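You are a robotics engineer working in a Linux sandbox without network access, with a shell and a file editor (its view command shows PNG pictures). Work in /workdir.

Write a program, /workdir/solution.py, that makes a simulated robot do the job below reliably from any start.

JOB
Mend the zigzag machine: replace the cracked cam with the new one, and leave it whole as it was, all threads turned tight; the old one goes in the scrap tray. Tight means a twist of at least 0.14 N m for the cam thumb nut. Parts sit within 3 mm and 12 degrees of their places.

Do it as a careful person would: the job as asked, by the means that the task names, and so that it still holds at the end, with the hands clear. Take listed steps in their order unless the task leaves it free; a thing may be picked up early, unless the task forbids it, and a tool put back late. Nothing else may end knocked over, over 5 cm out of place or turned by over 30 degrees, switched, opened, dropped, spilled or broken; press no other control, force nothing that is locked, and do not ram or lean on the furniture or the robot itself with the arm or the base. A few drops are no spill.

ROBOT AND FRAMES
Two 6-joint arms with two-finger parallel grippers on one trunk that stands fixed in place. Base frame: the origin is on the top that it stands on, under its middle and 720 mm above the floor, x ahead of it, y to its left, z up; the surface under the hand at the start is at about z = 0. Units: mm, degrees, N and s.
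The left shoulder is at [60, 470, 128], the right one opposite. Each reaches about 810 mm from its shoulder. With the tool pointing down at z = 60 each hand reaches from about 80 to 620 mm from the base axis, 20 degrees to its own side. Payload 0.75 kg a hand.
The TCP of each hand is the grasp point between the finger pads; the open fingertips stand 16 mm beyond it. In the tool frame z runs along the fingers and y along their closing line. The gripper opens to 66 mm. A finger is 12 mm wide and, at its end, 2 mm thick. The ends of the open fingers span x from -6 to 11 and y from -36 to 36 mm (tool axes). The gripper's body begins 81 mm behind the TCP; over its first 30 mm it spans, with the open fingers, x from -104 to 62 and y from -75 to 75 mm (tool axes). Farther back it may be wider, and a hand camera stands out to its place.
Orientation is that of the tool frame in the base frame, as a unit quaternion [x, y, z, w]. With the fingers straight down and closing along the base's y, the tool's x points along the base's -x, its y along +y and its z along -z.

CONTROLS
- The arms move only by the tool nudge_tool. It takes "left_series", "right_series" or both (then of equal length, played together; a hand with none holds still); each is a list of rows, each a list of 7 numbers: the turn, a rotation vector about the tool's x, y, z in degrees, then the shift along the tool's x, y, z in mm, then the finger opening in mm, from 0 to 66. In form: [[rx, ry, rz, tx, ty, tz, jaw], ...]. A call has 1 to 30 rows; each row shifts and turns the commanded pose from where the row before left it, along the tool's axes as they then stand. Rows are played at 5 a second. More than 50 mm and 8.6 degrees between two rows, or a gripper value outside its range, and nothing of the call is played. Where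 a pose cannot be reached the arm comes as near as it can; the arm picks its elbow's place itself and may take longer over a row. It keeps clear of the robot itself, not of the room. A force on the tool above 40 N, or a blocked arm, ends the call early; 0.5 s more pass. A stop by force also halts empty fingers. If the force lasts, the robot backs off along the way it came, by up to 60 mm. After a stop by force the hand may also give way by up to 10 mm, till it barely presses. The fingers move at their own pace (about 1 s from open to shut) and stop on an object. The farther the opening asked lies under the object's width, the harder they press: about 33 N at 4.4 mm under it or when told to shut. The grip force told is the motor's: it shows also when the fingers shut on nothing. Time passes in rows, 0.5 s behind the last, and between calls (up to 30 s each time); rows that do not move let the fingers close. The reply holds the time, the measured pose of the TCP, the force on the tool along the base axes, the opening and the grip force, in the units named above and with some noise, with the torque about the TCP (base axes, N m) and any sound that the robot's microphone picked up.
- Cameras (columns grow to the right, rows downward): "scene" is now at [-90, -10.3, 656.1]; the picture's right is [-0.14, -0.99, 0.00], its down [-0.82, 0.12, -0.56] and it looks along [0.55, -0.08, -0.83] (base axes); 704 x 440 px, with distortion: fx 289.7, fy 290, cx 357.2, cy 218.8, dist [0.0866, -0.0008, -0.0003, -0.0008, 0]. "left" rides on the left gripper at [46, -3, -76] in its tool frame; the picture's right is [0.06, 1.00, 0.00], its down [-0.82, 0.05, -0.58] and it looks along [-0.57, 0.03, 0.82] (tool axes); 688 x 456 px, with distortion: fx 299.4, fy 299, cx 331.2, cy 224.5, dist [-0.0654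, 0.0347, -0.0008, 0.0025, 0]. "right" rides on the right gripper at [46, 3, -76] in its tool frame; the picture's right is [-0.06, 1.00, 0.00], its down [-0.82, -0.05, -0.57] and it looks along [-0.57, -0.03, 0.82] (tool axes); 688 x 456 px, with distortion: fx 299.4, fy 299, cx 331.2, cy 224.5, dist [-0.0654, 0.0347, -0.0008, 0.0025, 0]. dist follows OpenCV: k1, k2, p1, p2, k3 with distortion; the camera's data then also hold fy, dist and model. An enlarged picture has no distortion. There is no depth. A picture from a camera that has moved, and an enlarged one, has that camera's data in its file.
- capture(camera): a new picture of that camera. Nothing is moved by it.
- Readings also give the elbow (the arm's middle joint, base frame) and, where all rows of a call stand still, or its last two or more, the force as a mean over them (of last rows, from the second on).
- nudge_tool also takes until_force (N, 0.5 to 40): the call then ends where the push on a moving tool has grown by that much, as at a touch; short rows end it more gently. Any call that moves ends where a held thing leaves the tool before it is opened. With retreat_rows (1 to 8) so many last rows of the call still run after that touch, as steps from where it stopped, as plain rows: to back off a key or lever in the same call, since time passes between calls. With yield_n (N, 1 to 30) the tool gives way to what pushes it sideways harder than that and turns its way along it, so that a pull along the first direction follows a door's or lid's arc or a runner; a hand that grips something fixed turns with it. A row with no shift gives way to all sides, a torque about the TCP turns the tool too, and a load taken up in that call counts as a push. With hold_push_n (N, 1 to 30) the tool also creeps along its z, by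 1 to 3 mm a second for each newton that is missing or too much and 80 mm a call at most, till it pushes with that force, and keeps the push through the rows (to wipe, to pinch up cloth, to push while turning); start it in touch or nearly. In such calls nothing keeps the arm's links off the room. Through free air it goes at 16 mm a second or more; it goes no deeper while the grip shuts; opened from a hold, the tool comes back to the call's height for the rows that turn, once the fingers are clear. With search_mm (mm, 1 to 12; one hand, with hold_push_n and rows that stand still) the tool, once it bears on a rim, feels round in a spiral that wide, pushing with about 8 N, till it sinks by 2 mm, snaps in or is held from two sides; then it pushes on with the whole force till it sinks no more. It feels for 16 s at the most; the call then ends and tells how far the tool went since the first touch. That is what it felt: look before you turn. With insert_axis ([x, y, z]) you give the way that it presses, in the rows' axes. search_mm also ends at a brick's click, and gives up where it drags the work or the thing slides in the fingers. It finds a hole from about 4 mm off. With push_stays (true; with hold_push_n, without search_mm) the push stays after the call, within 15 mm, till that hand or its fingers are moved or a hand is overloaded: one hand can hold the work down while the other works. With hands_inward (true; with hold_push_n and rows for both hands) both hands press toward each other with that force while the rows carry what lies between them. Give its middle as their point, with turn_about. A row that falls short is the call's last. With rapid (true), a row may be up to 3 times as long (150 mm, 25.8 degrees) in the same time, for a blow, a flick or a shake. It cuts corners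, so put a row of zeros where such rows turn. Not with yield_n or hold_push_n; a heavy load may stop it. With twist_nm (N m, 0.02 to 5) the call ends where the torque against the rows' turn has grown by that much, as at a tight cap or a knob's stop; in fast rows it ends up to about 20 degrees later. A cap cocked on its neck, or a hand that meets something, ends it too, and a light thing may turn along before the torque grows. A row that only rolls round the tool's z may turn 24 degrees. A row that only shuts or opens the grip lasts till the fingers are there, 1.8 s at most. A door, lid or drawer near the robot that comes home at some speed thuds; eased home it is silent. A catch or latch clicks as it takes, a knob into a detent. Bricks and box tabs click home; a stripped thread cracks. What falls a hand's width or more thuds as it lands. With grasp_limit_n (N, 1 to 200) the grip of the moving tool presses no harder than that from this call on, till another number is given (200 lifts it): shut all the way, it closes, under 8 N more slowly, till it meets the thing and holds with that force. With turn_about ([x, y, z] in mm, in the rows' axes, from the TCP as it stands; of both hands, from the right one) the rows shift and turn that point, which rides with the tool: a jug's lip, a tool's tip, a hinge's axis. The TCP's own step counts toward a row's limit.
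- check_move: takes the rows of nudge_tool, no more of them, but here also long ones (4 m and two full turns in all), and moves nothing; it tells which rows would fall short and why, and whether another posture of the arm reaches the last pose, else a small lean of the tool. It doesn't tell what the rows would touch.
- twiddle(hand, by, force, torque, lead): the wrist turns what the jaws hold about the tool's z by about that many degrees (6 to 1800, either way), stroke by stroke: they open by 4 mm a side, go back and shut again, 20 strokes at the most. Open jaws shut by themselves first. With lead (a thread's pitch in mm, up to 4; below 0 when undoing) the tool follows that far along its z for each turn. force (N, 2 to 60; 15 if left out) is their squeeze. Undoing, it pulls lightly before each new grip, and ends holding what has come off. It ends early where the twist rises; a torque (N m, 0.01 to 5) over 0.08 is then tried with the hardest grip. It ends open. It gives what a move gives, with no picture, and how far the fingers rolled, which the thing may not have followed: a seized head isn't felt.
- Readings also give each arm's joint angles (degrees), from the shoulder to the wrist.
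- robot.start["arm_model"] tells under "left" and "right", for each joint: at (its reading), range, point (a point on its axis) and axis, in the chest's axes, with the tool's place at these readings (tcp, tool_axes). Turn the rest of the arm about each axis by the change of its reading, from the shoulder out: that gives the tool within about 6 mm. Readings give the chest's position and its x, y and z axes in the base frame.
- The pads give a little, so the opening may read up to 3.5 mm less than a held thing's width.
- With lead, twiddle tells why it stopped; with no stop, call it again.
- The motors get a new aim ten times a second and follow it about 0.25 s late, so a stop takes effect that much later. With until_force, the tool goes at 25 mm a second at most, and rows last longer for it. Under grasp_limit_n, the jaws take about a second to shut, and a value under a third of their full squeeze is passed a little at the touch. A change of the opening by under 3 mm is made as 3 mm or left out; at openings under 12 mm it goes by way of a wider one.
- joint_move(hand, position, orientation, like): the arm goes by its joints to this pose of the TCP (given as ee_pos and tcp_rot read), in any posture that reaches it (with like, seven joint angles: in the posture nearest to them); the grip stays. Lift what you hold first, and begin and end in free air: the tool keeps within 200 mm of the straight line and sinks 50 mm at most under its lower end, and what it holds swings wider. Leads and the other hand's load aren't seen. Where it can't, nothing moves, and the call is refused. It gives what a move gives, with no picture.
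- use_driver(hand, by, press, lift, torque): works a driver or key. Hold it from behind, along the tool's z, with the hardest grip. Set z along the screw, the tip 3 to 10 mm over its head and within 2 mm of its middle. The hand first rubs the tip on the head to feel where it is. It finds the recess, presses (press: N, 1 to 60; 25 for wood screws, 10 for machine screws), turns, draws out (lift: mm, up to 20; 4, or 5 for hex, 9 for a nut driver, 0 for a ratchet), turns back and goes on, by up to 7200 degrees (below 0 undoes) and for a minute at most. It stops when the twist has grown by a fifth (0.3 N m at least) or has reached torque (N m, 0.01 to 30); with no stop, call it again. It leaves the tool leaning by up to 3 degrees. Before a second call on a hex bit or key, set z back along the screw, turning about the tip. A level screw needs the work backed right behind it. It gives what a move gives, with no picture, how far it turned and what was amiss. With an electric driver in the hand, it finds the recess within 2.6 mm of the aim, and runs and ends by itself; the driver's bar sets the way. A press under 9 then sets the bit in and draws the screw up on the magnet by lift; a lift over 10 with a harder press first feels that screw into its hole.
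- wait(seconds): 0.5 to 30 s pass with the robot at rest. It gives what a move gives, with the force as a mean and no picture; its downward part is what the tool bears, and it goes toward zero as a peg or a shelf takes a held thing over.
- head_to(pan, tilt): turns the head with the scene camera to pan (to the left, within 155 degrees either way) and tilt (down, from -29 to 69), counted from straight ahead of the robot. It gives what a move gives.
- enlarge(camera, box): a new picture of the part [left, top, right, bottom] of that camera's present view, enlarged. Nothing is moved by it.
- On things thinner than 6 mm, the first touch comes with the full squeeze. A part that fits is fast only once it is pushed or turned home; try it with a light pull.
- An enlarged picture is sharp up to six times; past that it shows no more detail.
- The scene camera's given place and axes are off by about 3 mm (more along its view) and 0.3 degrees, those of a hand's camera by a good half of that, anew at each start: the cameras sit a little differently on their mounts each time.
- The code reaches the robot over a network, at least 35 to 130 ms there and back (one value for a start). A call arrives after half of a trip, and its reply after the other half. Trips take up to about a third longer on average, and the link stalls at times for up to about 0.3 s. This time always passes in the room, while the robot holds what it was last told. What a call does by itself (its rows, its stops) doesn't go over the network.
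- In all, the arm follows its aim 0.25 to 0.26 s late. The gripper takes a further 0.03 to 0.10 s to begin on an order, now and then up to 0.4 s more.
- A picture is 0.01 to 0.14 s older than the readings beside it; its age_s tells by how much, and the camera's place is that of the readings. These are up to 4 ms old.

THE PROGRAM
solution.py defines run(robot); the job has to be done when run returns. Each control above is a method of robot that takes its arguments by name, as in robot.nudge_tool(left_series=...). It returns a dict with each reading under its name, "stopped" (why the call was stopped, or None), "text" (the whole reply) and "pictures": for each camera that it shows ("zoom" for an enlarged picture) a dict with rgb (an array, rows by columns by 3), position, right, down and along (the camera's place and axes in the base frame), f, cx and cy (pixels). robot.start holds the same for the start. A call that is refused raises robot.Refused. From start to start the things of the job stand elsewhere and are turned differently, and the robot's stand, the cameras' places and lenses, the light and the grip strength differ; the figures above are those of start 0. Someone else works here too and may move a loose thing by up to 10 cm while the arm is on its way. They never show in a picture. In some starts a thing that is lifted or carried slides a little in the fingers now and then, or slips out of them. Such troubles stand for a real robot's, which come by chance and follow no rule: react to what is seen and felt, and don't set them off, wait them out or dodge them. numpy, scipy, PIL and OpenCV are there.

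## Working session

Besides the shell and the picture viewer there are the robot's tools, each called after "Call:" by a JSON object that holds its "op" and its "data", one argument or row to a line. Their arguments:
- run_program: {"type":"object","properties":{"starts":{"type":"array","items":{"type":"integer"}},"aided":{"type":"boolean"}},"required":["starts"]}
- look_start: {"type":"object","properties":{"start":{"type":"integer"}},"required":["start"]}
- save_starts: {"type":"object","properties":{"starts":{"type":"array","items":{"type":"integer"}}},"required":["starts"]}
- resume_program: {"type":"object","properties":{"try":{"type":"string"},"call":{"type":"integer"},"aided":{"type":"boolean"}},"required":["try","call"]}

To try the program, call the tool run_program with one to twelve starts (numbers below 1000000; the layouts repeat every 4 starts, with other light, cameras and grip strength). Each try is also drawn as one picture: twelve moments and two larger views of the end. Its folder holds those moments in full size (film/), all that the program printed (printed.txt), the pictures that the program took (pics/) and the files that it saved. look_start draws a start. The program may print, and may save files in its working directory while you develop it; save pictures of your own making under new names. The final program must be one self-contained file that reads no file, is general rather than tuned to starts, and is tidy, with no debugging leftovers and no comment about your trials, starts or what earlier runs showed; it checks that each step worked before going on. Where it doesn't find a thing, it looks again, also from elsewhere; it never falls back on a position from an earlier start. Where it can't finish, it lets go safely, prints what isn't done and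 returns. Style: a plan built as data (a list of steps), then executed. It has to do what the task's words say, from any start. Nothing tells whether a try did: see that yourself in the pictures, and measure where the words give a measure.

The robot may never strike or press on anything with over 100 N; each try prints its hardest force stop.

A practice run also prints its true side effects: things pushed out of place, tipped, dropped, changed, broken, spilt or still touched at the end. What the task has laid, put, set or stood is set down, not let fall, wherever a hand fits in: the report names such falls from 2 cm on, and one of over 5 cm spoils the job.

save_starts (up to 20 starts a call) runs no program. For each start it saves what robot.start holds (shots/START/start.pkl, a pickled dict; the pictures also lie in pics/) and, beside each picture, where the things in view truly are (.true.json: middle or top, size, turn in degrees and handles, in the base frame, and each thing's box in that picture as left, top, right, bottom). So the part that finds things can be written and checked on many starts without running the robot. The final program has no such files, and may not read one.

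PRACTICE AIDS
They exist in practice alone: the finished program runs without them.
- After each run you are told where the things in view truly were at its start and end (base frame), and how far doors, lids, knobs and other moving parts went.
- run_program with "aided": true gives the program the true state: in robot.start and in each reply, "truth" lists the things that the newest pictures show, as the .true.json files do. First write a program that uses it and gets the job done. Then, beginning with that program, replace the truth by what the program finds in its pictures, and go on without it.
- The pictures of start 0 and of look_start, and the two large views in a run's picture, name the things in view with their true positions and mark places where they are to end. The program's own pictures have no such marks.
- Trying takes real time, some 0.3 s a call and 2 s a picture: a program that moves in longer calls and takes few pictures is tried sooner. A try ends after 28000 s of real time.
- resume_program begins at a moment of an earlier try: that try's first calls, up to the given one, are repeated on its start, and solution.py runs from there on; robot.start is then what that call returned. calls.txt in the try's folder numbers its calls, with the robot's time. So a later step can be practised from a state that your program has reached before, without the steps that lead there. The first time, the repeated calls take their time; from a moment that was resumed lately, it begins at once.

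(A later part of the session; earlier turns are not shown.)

```bash
cd /workdir && grep -B14 -A12 "passed its limit" runs/022_start4/log.txt | cut -c1-250 | head -60; echo; grep -E "STEP|PRESS|PRINT|BAD|STOPPED" runs/022_start4/log.txt | cut -c1-220
```

```text
[385]   l trim t=534 tips [200.1   4.6 237.8] miss [-0.3 -1.2 -0.4] [-0.3 -0.1 -0.1] q [ 76  31  41  -6 108 134] F [1.3, -7.7, 2.6] jaw 33.5/0.1
[386]   l set_jaw t=536 tips [200.1   5.  237.9] [0] {} -> 20.5 T [-0.05, -0.17, -0.05] q [ 76  31  41  -6 109 134] F [-1.1, 4.4, -1.0] jaw 20.5/32.9
[387]   l roll t=542 tips [196.6   3.9 237.1] [270.] {'twist_nm': 0.15} -> None T [-0.02, -0.05, 0.11] q [  76   31   41   -6  109 -135] F [-5.7, 13.5, -7.4] jaw 20.5/33.1
[388]   see#134 nut by left: ok  sup 1.00 n 35 sh [1. 1.] step [-0.5 -0.2 -0.5  0.   0.  -0.1] m2 0.0 -> [198.9   3.  233.4] yaw 0.3 tilt 0.2 TRUE [195.0, 5.0, 239.0] yaw -88.0 tilt 0 z [233.0, 245.0]
[389]   l set_jaw t=543 tips [198.8   4.1 238.1] [34] {} -> 33.5 T [0.07, 0.1, 0.01] q [  76   31   41   -6  109 -135] F [-1.0, -0.6, -2.4] jaw 33.5/0.0
[390]   l roll t=547 tips [200.1   3.3 238.4] [-270.] {} -> None T [0.12, -0.01, -0.08] q [ 76  31  40  -6 109 134] F [0.9, -4.5, 0.9] jaw 33.5/0.1
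[391]   l trim t=548 tips [199.4   6.7 239.2] miss [-1.1  0.9  1.8] [ 0.3 -0.1 -0.2] q [ 76  31  40  -6 110 134] F [-1.0, 4.0, -0.7] jaw 33.5/0.0
[392]   l set_jaw t=549 tips [201.7   7.7 239.3] [0] {} -> 20.5 T [0.09, -0.04, 0.12] q [ 76  31  40  -7 110 134] F [-0.4, -2.2, 2.6] jaw 20.5/32.9
[393] STOPPED nudge_tool stopped in row 12 (left hand): the held thing left the tool; the commanded pose is now the measured one
[393] NOTE nudge_tool {'twist_nm': 0.15} | stopped in row 12 (left hand): the held thing left the tool; the commanded pose is now the measured one
[393]   l roll t=554 tips [213.1   8.8 238.3] [270.] {'twist_nm': 0.15} -> stopped in row 12 (left hand): the held thing left the tool; the commanded pose is now the measured one T [0.0, -0.09, -0.11] q [ 75  31  41  -7 109 -93] F [0.0, 1.1, -0.5] ja
[394]   see#135 nut by left: BAD sup 0.00 n 0 sh [0. 0.] step [0. 0. 0. 0. 0. 0.] m2 0.0  TRUE [195.0, 5.0, 239.0] yaw 124.0 tilt 0 z [233.0, 245.0]
[395]   l set_jaw t=556 tips [213.2   8.5 238.2] [34] {} -> 34.1 T [-0.07, -0.1, -0.08] q [ 75  31  41  -7 109 -93] F [-0.1, 2.3, -1.7] jaw 34.1/0.1
[396]   l roll t=558 tips [208.8  24.7 239. ] [-103.] {} -> None T [-0.07, -0.32, -0.88] q [ 75  31  41  -7 113   8] F [-7.1, 26.8, -0.2] jaw 33.2/0.0
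[397] STOPPED nudge_tool stopped in row 2 (left hand): the force on the tool passed its limit at 49 N (the readings are from after the stop); the commanded pose is now the measured one
[397] NOTE nudge_tool {} | stops so far: 1, the hardest at 49 N ; stopped in row 2 (left hand): the force on the tool passed its limit at 49 N (the readings are from after the stop); the commanded pose is now the measured one
[397] PRINT screw the thumb nut on tight: the left arm was stopped: stopped in row 2 (left hand): the force on the tool passed its limit at 49 N (the readings are from after the stop); the commanded pose is now the measured one
[398] NOTE nudge_tool {} | stops so far: 1, the hardest at 49 N
[398]   l glide t=565 tips [296.5 469.2 310.9] miss [-3.4 -2.2  3.5] [ 0.4 -1.  -0.4] q [  3 -20  91  -6 109   0] F [-5.8, -2.1, -6.1] jaw 34.1/0.0
[399] NOTE joint_move {'hand': 'left', 'position': [295.8268152809652, 477.7531392269341, 335.35970196979656], 'like': [3.3, -19.5, 0.0, 91.4, -6.4, 109.0, 0.0], 'orientation': [0.009994684802185036, 0.9985215528066709, 0.05232450202970895, 0.0108148
[399] === STEP 7 screw the thumb nut on tight t 565.8 cpu 41
[400]   see#136 machine by scene: ok  sup 0.98 n 93 sh [0.95 1.   1.  ] step [-0.  0. -0.  0.  0.  0.] m2 0.2 -> [199.1   3.2   0. ] yaw 0.3 tilt 0.1 
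[401]   see#137 cover by scene: ok  sup 0.91 n 103 sh [0.91 0.88] step [ 0.1  0.  -0.1 -0.  -0.  -0. ] m2 0.0 -> [512.6 448.4  -0.2] yaw 30.0 tilt 0.1 TRUE [510.0, 447.0, 40.0] yaw 29.0 tilt 0 z [0.0, 80.0]
[402]   see#138 cracked cam by scene: ok  sup 0.93 n 57 sh [0.89 1.   1.  ] step [-0.1  0.   0.1 -0.  -0.  -0. ] m2 0.1 -> [ 154.9 -261.4    4.3] yaw -21.3 tilt 0.2 TRUE [149.0, -259.0, 12.0] yaw -22.0 tilt 0 z [4.0, 20.0]
[403]   see#139 tray by scene: ok  sup 1.00 n 44 sh [1.] step [-0. -0. -0.  0. -0.  0.] m2 0.0 -> [ 151.4 -262.9   -0.2] yaw 0.3 tilt 0.2 TRUE [145.0, -260.0, 13.0] yaw 0.0 tilt 0 z [0.0, 25.0]
[404]   see#140 nut by scene: ok  sup 0.93 n 41 sh [0.93 0.94] step [-0.1 -0.   0.2 -0.  -0.1  0. ] m2 0.1 -> [198.8   3.  233. ] yaw 0.3 tilt 0.3 TRUE [195.0, 5.0, 239.0] yaw 128.0 tilt 0 z [233.0, 245.0]
[405] choose nut ('left', 'az', -75, 'lean', 0, array([364., 384.,   0.,  60.,   0.])) cpu 0.1
[406] NOTE nudge_tool {} | stops so far: 1, the hardest at 49 N
[406]   l glide t=573 tips [201.7   3.2 294.6] miss [2.  3.3 4.6] [-0.2 -0.2  0.3] q [ 76  34  24  -7 116  -2] F [-2.5, 14.4, -8.5] jaw 34.1/0.0

[  0] === STEP 0 find the machine, the new cam and the tray t 0.0 cpu 0
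[ 15] === STEP 1 take the cover off t 8.4 cpu 12
[ 37] PRESS cover to 0.0 depth 5 -> 5.1 TRUE [510.0, 447.0, 40.0] yaw 29.0 tilt 0 z [0.0, 80.0]
[ 41] === STEP 2 undo the thumb nut t 54.6 cpu 14
[133] PRESS nut to 0.0 depth 5 -> 3.1 TRUE [359.0, 385.0, 6.0] yaw 185.0 tilt 0 z [0.0, 12.0]
[137] === STEP 3 take the scallop cam off t 207.2 cpu 19
[165] PRESS scallop cam to 0.0 depth 5 -> -1.0 TRUE [53.0, 131.0, 8.0] yaw 38.0 tilt 1 z [0.0, 17.0]
[169] === STEP 4 lay the cracked cam in the scrap tray t 247.1 cpu 22
[199] PRESS cracked cam to 4.0 depth 5 -> 0.1 TRUE [148.0, -260.0, 12.0] yaw -20.0 tilt 0 z [4.0, 20.0]
[207] === STEP 5 fit the new cam t 297.4 cpu 26
[241] PRESS new cam to 243.1 depth 8 -> -10.1 TRUE [194.0, 3.0, 240.0] yaw 0.0 tilt 0 z [232.0, 248.0]
[246] PRESS new cam to 231.6 depth 8 -> -9.4 TRUE [195.0, 5.0, 229.0] yaw 0.0 tilt 1 z [221.0, 237.0]
[247] PRESS new cam to 201.1 depth 5 -> 0.8 TRUE [195.0, 5.0, 209.0] yaw 0.0 tilt 0 z [201.0, 217.0]
[254] === STEP 6 put the scallop cam back t 352.7 cpu 30
[285] PRESS scallop cam to 243.0 depth 8 -> -12.6 TRUE [195.0, 5.0, 238.0] yaw 0.0 tilt 1 z [229.0, 246.0]
[292] PRESS scallop cam to 231.6 depth 8 -> -10.3 TRUE [195.0, 5.0, 228.0] yaw 0.0 tilt 0 z [220.0, 236.0]
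[293] PRESS scallop cam to 217.1 depth 5 -> 1.0 TRUE [195.0, 5.0, 225.0] yaw 0.0 tilt 0 z [217.0, 233.0]
[300] === STEP 7 screw the thumb nut on tight t 406.7 cpu 34
[334] PRESS nut to 243.0 depth 8 -> -3.7 TRUE [195.0, 5.0, 245.0] yaw 126.0 tilt 0 z [239.0, 251.0]
[335] PRESS nut to 239.0 depth 5 -> 0.3 TRUE [195.0, 5.0, 245.0] yaw 126.0 tilt 0 z [239.0, 251.0]
[393] STOPPED nudge_tool stopped in row 12 (left hand): the held thing left the tool; the commanded pose is now the measured one
[394]   see#135 nut by left: BAD sup 0.00 n 0 sh [0. 0.] step [0. 0. 0. 0. 0. 0.] m2 0.0  TRUE [195.0, 5.0, 239.0] yaw 124.0 tilt 0 z [233.0, 245.0]
[397] STOPPED nudge_tool stopped in row 2 (left hand): the force on the tool passed its limit at 49 N (the readings are from after the stop); the commanded pose is now the measured one
[397] PRINT screw the thumb nut on tight: the left arm was stopped: stopped in row 2 (left hand): the force on the tool passed its limit at 49 N (the readings are from after the stop); the commanded pose is now the measu
[399] === STEP 7 screw the thumb nut on tight t 565.8 cpu 41
[429] STOPPED nudge_tool stopped in row 4 (left hand): the torque grew by the amount asked; the commanded pose is now the measured one
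[456] PRINT the nut holds a twist of 0.22 N m
[460] === STEP 8 put the cover back t 634.3 cpu 42
[493] PRESS cover to 197.0 depth 8 -> -6.3 TRUE [195.0, 57.0, 230.0] yaw 0.0 tilt 0 z [190.0, 270.0]
[494] PRESS cover to 190.0 depth 5 -> 0.6 TRUE [195.0, 57.0, 230.0] yaw 0.0 tilt 0 z [190.0, 270.0]
[501] === STEP 9 see that the cracked cam still lies in the tray t 686.7 cpu 45
[504] PRINT Done: the new cam is in, the machine is whole and the cracked cam lies in the tray.
```

```bash
cd /workdir && grep -E "STEP|PRESS|PRINT|BAD|STOPPED|scallop cam by|choose" runs/022_start5/log.txt | cut -c1-250 | head -120
```

```text
[  0] === STEP 0 find the machine, the new cam and the tray t 0.0 cpu 0
[ 15] === STEP 1 take the cover off t 8.4 cpu 12
[ 19] choose cover ('left', 'az', -90, 'lean', 10, array([508., 432.,   0.,  30.,   0.])) cpu 0.0
[ 33] PRESS cover to 0.0 depth 5 -> 0.5 TRUE [505.0, 427.0, 40.0] yaw 30.0 tilt 0 z [0.0, 80.0]
[ 37] === STEP 2 undo the thumb nut t 50.5 cpu 15
[ 45] choose nut None cpu 0.1
[ 45] choose nut ('left', 'az', -75, 'lean', 0, array([348., 368.,   0.,  60.,   0.])) cpu 0.1
[119] PRESS nut to 0.0 depth 5 -> 0.9 TRUE [345.0, 367.0, 6.0] yaw -74.0 tilt 0 z [0.0, 12.0]
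[123] === STEP 3 take the scallop cam off t 187.6 cpu 21
[131]   see#41 scallop cam by scene: ok  sup 1.00 n 45 sh [1. 0. 1.] step [-0.5  0.2  0.6 -0.1 -0.2 -0.1] m2 1.2 -> [199.3   0.6 217.5] yaw -0.2 tilt 0.2 TRUE [195.0, 5.0, 225.0] yaw 0.0 tilt 0 z [217.0, 233.0]
[132] choose scallop cam ('left', 'az', 15, 'lean', 12, array([  60.,  128.,    0., -140.,    0.])) cpu 0.6
[137]   see#43 scallop cam by left: ok  sup 1.00 n 48 sh [1. 1. 1.] step [ 0.3  0.5 -0.2 -0.3  0.1 -0.1] m2 2.3 -> [199.3   0.9 217.3] yaw -0.2 tilt 0.3 TRUE [195.0, 5.0, 225.0] yaw 0.0 tilt 0 z [217.0, 233.0]
[141]   see#45 scallop cam by left: ok  sup 0.98 n 43 sh [1.  0.5 1. ] step [-0.   0.5 -0.  -0.2 -0.  -0. ] m2 2.6 -> [199.3   1.  217.3] yaw -0.2 tilt 0.4 TRUE [195.0, 5.0, 225.0] yaw 0.0 tilt 0 z [217.0, 233.0]
[144]   see#47 scallop cam by left: ok  sup 0.98 n 38 sh [1.  0.5 1. ] step [-0.1  0.2  0.4 -0.2 -0.  -0. ] m2 1.4 -> [199.2   1.1 217.5] yaw -0.2 tilt 0.4 TRUE [195.0, 5.0, 225.0] yaw 0.0 tilt 0 z [217.0, 233.0]
[146]   see#48 scallop cam by left: ok  sup 0.98 n 34 sh [1.  0.5 1. ] step [-0.6  0.5 -0.  -0.2 -0.   2.1] m2 1.4 -> [198.8   1.4 217.6] yaw 1.8 tilt 0.6 TRUE [195.0, 5.0, 225.0] yaw 2.0 tilt 0 z [217.0, 233.0]
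[153]   see#49 scallop cam by left: ok  sup 0.95 n 46 sh [1.   0.81 1.  ] step [ 0.   0.  -0.  -0.  -0.   0.2] m2 0.0 -> [ 56.9 134.1 106.7] yaw -140.0 tilt 4.6 TRUE [56.0, 142.0, 114.0] yaw 220.0 tilt 4 z [104.0, 124.0]
[155] PRESS scallop cam to 0.0 depth 5 -> 50.4 TRUE [61.0, 153.0, 58.0] yaw 221.0 tilt 3 z [48.0, 68.0]
[159]   see#50 scallop cam by left: ok  sup 1.00 n 61 sh [1. 1. 1.] step [-11.1 -13.5   0.7  -0.5   0.2   3.6] m2 12.2 -> [ 62.6 157.3   0.1] yaw -136.0 tilt 0.1 TRUE [63.0, 171.0, 8.0] yaw 224.0 tilt 0 z [0.0, 16.0]
[159] === STEP 4 lay the cracked cam in the scrap tray t 239.2 cpu 24
[165]   see#53 nut by scene: BAD sup 0.00 n 0 sh [0. 0.] step [0. 0. 0. 0. 0. 0.] m2 0.0  
[167]   see#54 nut by scene: BAD sup 0.00 n 0 sh [0. 0.] step [0. 0. 0. 0. 0. 0.] m2 0.0  
[168]   see#55 nut by scene: BAD sup 0.00 n 0 sh [0. 0.] step [0. 0. 0. 0. 0. 0.] m2 0.0  
[169]   see#56 nut by scene: BAD sup 0.00 n 0 sh [0. 0.] step [0. 0. 0. 0. 0. 0.] m2 0.0  
[170]   see#57 nut by scene: BAD sup 0.00 n 0 sh [0. 0.] step [0. 0. 0. 0. 0. 0.] m2 0.0  
[172]   see#58 nut by scene: BAD sup 0.36 n 16 sh [0.54 0.06] step [-3.1  1.3 -0.2  0.   0.  -0.1] m2 2.0  
[173]   see#59 nut by scene: BAD sup 0.43 n 19 sh [0.54 0.25] step [ 3.   0.7 -0.  -0.  -0.   0.1] m2 1.6  
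[174]   see#60 nut by scene: BAD sup 0.34 n 15 sh [0.32 0.38] step [-3.1  2.5 -0.2  0.   0.  -0.1] m2 3.5  
[175]   see#61 nut by scene: BAD sup 0.34 n 15 sh [0.32 0.38] step [ 0.9  0.1  0.  -0.  -0.   0. ] m2 0.1  
[176]   see#62 scallop cam by scene: BAD sup 0.00 n 0 sh [0. 0. 0.] step [0. 0. 0. 0. 0. 0.] m2 0.0  TRUE [63.0, 171.0, 8.0] yaw 224.0 tilt 0 z [0.0, 16.0]
[178]   see#64 scallop cam by scene: BAD sup 0.00 n 0 sh [0. 0. 0.] step [0. 0. 0. 0. 0. 0.] m2 0.0  TRUE [63.0, 171.0, 8.0] yaw 224.0 tilt 0 z [0.0, 16.0]
[179]   see#66 scallop cam by scene: BAD sup 0.00 n 0 sh [0. 0. 0.] step [0. 0. 0. 0. 0. 0.] m2 0.0  TRUE [63.0, 171.0, 8.0] yaw 224.0 tilt 0 z [0.0, 16.0]
[180]   see#68 scallop cam by scene: BAD sup 0.00 n 0 sh [0. 0. 0.] step [0. 0. 0. 0. 0. 0.] m2 0.0  TRUE [63.0, 171.0, 8.0] yaw 224.0 tilt 0 z [0.0, 16.0]
[181]   see#70 scallop cam by scene: BAD sup 0.00 n 0 sh [0. 0. 0.] step [0. 0. 0. 0. 0. 0.] m2 0.0  TRUE [63.0, 171.0, 8.0] yaw 224.0 tilt 0 z [0.0, 16.0]
[183]   see#72 scallop cam by scene: BAD sup 0.00 n 0 sh [0. 0. 0.] step [0. 0. 0. 0. 0. 0.] m2 0.0  TRUE [63.0, 171.0, 8.0] yaw 224.0 tilt 0 z [0.0, 16.0]
[184]   see#74 scallop cam by scene: BAD sup 0.00 n 0 sh [0. 0. 0.] step [0. 0. 0. 0. 0. 0.] m2 0.0  
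[185]   see#76 scallop cam by scene: BAD sup 0.18 n 10 sh [0.25 0.   0.11] step [ 0.5 -2.4 -0.  -0.   0.  -1.5] m2 0.7  
[186]   see#78 scallop cam by scene: BAD sup 0.38 n 24 sh [0.31 0.5  0.56] step [ 0.4 -0.7 -0.1 -0.   0.   3.6] m2 0.3  
[187]   see#79 new cam by scene: BAD sup 0.00 n 0 sh [0. 0. 0.] step [0. 0. 0. 0. 0. 0.] m2 0.0  TRUE [165.0, 320.0, 8.0] yaw 25.0 tilt 0 z [0.0, 16.0]
[189]   see#81 new cam by scene: BAD sup 0.00 n 0 sh [0. 0. 0.] step [0. 0. 0. 0. 0. 0.] m2 0.0  TRUE [165.0, 320.0, 8.0] yaw 25.0 tilt 0 z [0.0, 16.0]
[190]   see#83 new cam by scene: BAD sup 1.00 n 4 sh [1. 0. 0.] step [-1.2 -0.1  0.  -0.   0.  -3.9] m2 0.5  TRUE [165.0, 320.0, 8.0] yaw 25.0 tilt 0 z [0.0, 16.0]
[191]   see#85 new cam by scene: BAD sup 0.24 n 5 sh [0.24 0.   0.  ] step [ 2.1  0.4  0.   0.  -0.  -6.6] m2 1.3  TRUE [165.0, 320.0, 8.0] yaw 25.0 tilt 0 z [0.0, 16.0]
[192]   see#87 new cam by scene: BAD sup 0.00 n 0 sh [0. 0. 0.] step [0. 0. 0. 0. 0. 0.] m2 0.0  TRUE [165.0, 320.0, 8.0] yaw 25.0 tilt 0 z [0.0, 16.0]
[194]   see#89 new cam by scene: BAD sup 0.23 n 14 sh [0.31 0.19 0.  ] step [ 0.7  0.2 -0.1 -0.  -0.   4.5] m2 0.4  TRUE [165.0, 320.0, 8.0] yaw 25.0 tilt 0 z [0.0, 16.0]
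[195]   see#91 new cam by scene: BAD sup 0.23 n 13 sh [0.36 0.   0.  ] step [ 0.9  2.  -0.1 -0.  -0.  -1.7] m2 0.4  TRUE [165.0, 320.0, 8.0] yaw 25.0 tilt 0 z [0.0, 16.0]
[196]   see#93 new cam by scene: BAD sup 0.23 n 13 sh [0.36 0.   0.  ] step [ 1.3 -1.2 -0.1  0.  -0.   1.4] m2 0.3  TRUE [165.0, 320.0, 8.0] yaw 25.0 tilt 0 z [0.0, 16.0]
[197]   see#95 new cam by scene: BAD sup 1.00 n 5 sh [1. 0. 0.] step [-0.9 -1.3 -0.  -0.  -0.   1. ] m2 0.3  TRUE [165.0, 320.0, 8.0] yaw 25.0 tilt 0 z [0.0, 16.0]
[200] choose cracked cam ('right', 'az', 75, 'lean', 12, array([ 150.  , -265.65,    4.01,  -20.06,    0.1 ])) cpu 0.7
[220] PRESS cracked cam to 4.0 depth 5 -> 0.1 TRUE [148.0, -258.0, 12.0] yaw -21.0 tilt 0 z [4.0, 20.0]
[228] === STEP 5 fit the new cam t 324.4 cpu 64
[235]   see#114 new cam by scene: BAD sup 0.24 n 8 sh [0.24 0.   0.  ] step [ 2.6 -0.8  3.4 -0.1  0.2  1.8] m2 3.3  TRUE [165.0, 320.0, 8.0] yaw 25.0 tilt 0 z [0.0, 16.0]
[236]   see#115 new cam by scene: BAD sup 0.21 n 14 sh [0.19 0.44 0.  ] step [-5.4 -0.5 -8.  -0.2  0.1 -2.1] m2 14.5  TRUE [165.0, 320.0, 8.0] yaw 25.0 tilt 0 z [0.0, 16.0]
[239] choose new cam ('left', 'az', -20, 'lean', 12, array([199.15,   0.78, 242.89,  -0.19,   0.08])) cpu 0.2
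[295] PRESS new cam to 242.8 depth 8 -> -9.2 TRUE [195.0, 3.0, 240.0] yaw 0.0 tilt 1 z [231.0, 249.0]
[300] PRESS new cam to 231.3 depth 8 -> 2.0 TRUE [196.0, 3.0, 240.0] yaw 0.0 tilt 1 z [232.0, 248.0]
[306] PRESS new cam to 231.3 depth 8 -> 2.1 TRUE [195.0, 3.0, 240.0] yaw 0.0 tilt 1 z [232.0, 249.0]
[316] PRESS new cam to 231.3 depth 8 -> 1.8 TRUE [195.0, 3.0, 240.0] yaw 0.0 tilt 1 z [232.0, 248.0]
[324] PRESS new cam to 231.3 depth 8 -> 2.0 TRUE [196.0, 3.0, 240.0] yaw 0.0 tilt 1 z [232.0, 248.0]
[331] PRESS new cam to 231.3 depth 8 -> 1.7 TRUE [195.0, 3.0, 240.0] yaw 0.0 tilt 1 z [232.0, 249.0]
[339] PRESS new cam to 231.3 depth 8 -> -13.0 TRUE [195.0, 5.0, 225.0] yaw 0.0 tilt 1 z [217.0, 234.0]
[340] PRESS new cam to 200.8 depth 5 -> 1.5 TRUE [195.0, 5.0, 209.0] yaw 0.0 tilt 0 z [201.0, 217.0]
[347] PRINT fit the new cam: the new cam does not sit in its place
[347] === STEP 5 fit the new cam t 464.1 cpu 71
[353] choose new cam ('left', 'az', -76, 'lean', 12, array([198.54,   0.86, 242.82,  -0.06,   0.08])) cpu 0.8
[384] PRESS new cam to 242.9 depth 8 -> -10.9 TRUE [195.0, 4.0, 240.0] yaw 0.0 tilt 1 z [231.0, 248.0]
[391] PRESS new cam to 231.4 depth 8 -> -10.2 TRUE [195.0, 5.0, 229.0] yaw 0.0 tilt 1 z [220.0, 237.0]
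[392] PRESS new cam to 200.9 depth 5 -> 0.9 TRUE [195.0, 5.0, 209.0] yaw 0.0 tilt 1 z [201.0, 217.0]
[399] PRINT fit the new cam: the new cam does not sit in its place
[399] === STEP 5 fit the new cam t 523.1 cpu 76
[405] choose new cam ('left', 'az', -74, 'lean', 12, array([198.48,   0.87, 242.84,  -0.08,   0.07])) cpu 0.8
[430] PRESS new cam to 242.9 depth 8 -> -10.5 TRUE [195.0, 4.0, 240.0] yaw 0.0 tilt 1 z [232.0, 249.0]
[435] PRESS new cam to 231.4 depth 8 -> -10.2 TRUE [195.0, 5.0, 229.0] yaw 0.0 tilt 1 z [220.0, 237.0]
[436] PRESS new cam to 200.9 depth 5 -> 0.9 TRUE [195.0, 5.0, 209.0] yaw 0.0 tilt 0 z [201.0, 217.0]
[443] PRINT fit the new cam: the new cam does not sit in its place
[443] === STEP 5 fit the new cam t 572.7 cpu 80
[449] choose new cam ('left', 'az', -75, 'lean', 12, array([198.43,   0.85, 242.85,  -0.09,   0.07])) cpu 0.8
[475] PRESS new cam to 242.9 depth 8 -> -9.8 TRUE [195.0, 4.0, 241.0] yaw 0.0 tilt 1 z [232.0, 249.0]
[483] PRESS new cam to 231.4 depth 8 -> 1.4 TRUE [195.0, 3.0, 240.0] yaw 0.0 tilt 1 z [232.0, 248.0]
[487] PRESS new cam to 231.4 depth 8 -> 1.4 TRUE [195.0, 3.0, 240.0] yaw 0.0 tilt 1 z [232.0, 249.0]
[492] PRESS new cam to 231.4 depth 8 -> 1.6 TRUE [196.0, 3.0, 240.0] yaw 0.0 tilt 1 z [232.0, 248.0]
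[497] PRESS new cam to 231.4 depth 8 -> 1.4 TRUE [196.0, 3.0, 240.0] yaw 0.0 tilt 1 z [232.0, 249.0]
[506] PRESS new cam to 231.4 depth 8 -> 1.3 TRUE [195.0, 3.0, 240.0] yaw 0.0 tilt 1 z [232.0, 248.0]
[511] PRESS new cam to 231.4 depth 8 -> -6.9 TRUE [195.0, 5.0, 232.0] yaw 0.0 tilt 1 z [223.0, 240.0]
[512] PRESS new cam to 200.9 depth 5 -> 1.2 TRUE [195.0, 5.0, 209.0] yaw 0.0 tilt 0 z [201.0, 217.0]
[519] PRINT fit the new cam: the new cam does not sit in its place
[519] === STEP 5 fit the new cam t 654.2 cpu 86
[525] choose new cam ('left', 'az', -75, 'lean', 12, array([198.42,   0.83, 242.85,  -0.1 ,   0.07])) cpu 0.8
[555] PRESS new cam to 242.9 depth 8 -> -9.3 TRUE [195.0, 4.0, 241.0] yaw 0.0 tilt 0 z [233.0, 249.0]
[562] PRESS new cam to 231.4 depth 8 -> -9.9 TRUE [195.0, 5.0, 229.0] yaw 0.0 tilt 1 z [221.0, 238.0]
[563] PRESS new cam to 200.9 depth 5 -> 0.7 TRUE [195.0, 5.0, 209.0] yaw 0.0 tilt 0 z [201.0, 217.0]
[570] PRINT fit the new cam: the new cam does not sit in its place
[570] PRINT Not done: fit the new cam; put the scallop cam back; screw the thumb nut on tight; put the cover back; see that the cracked cam still lies in the tray.
```

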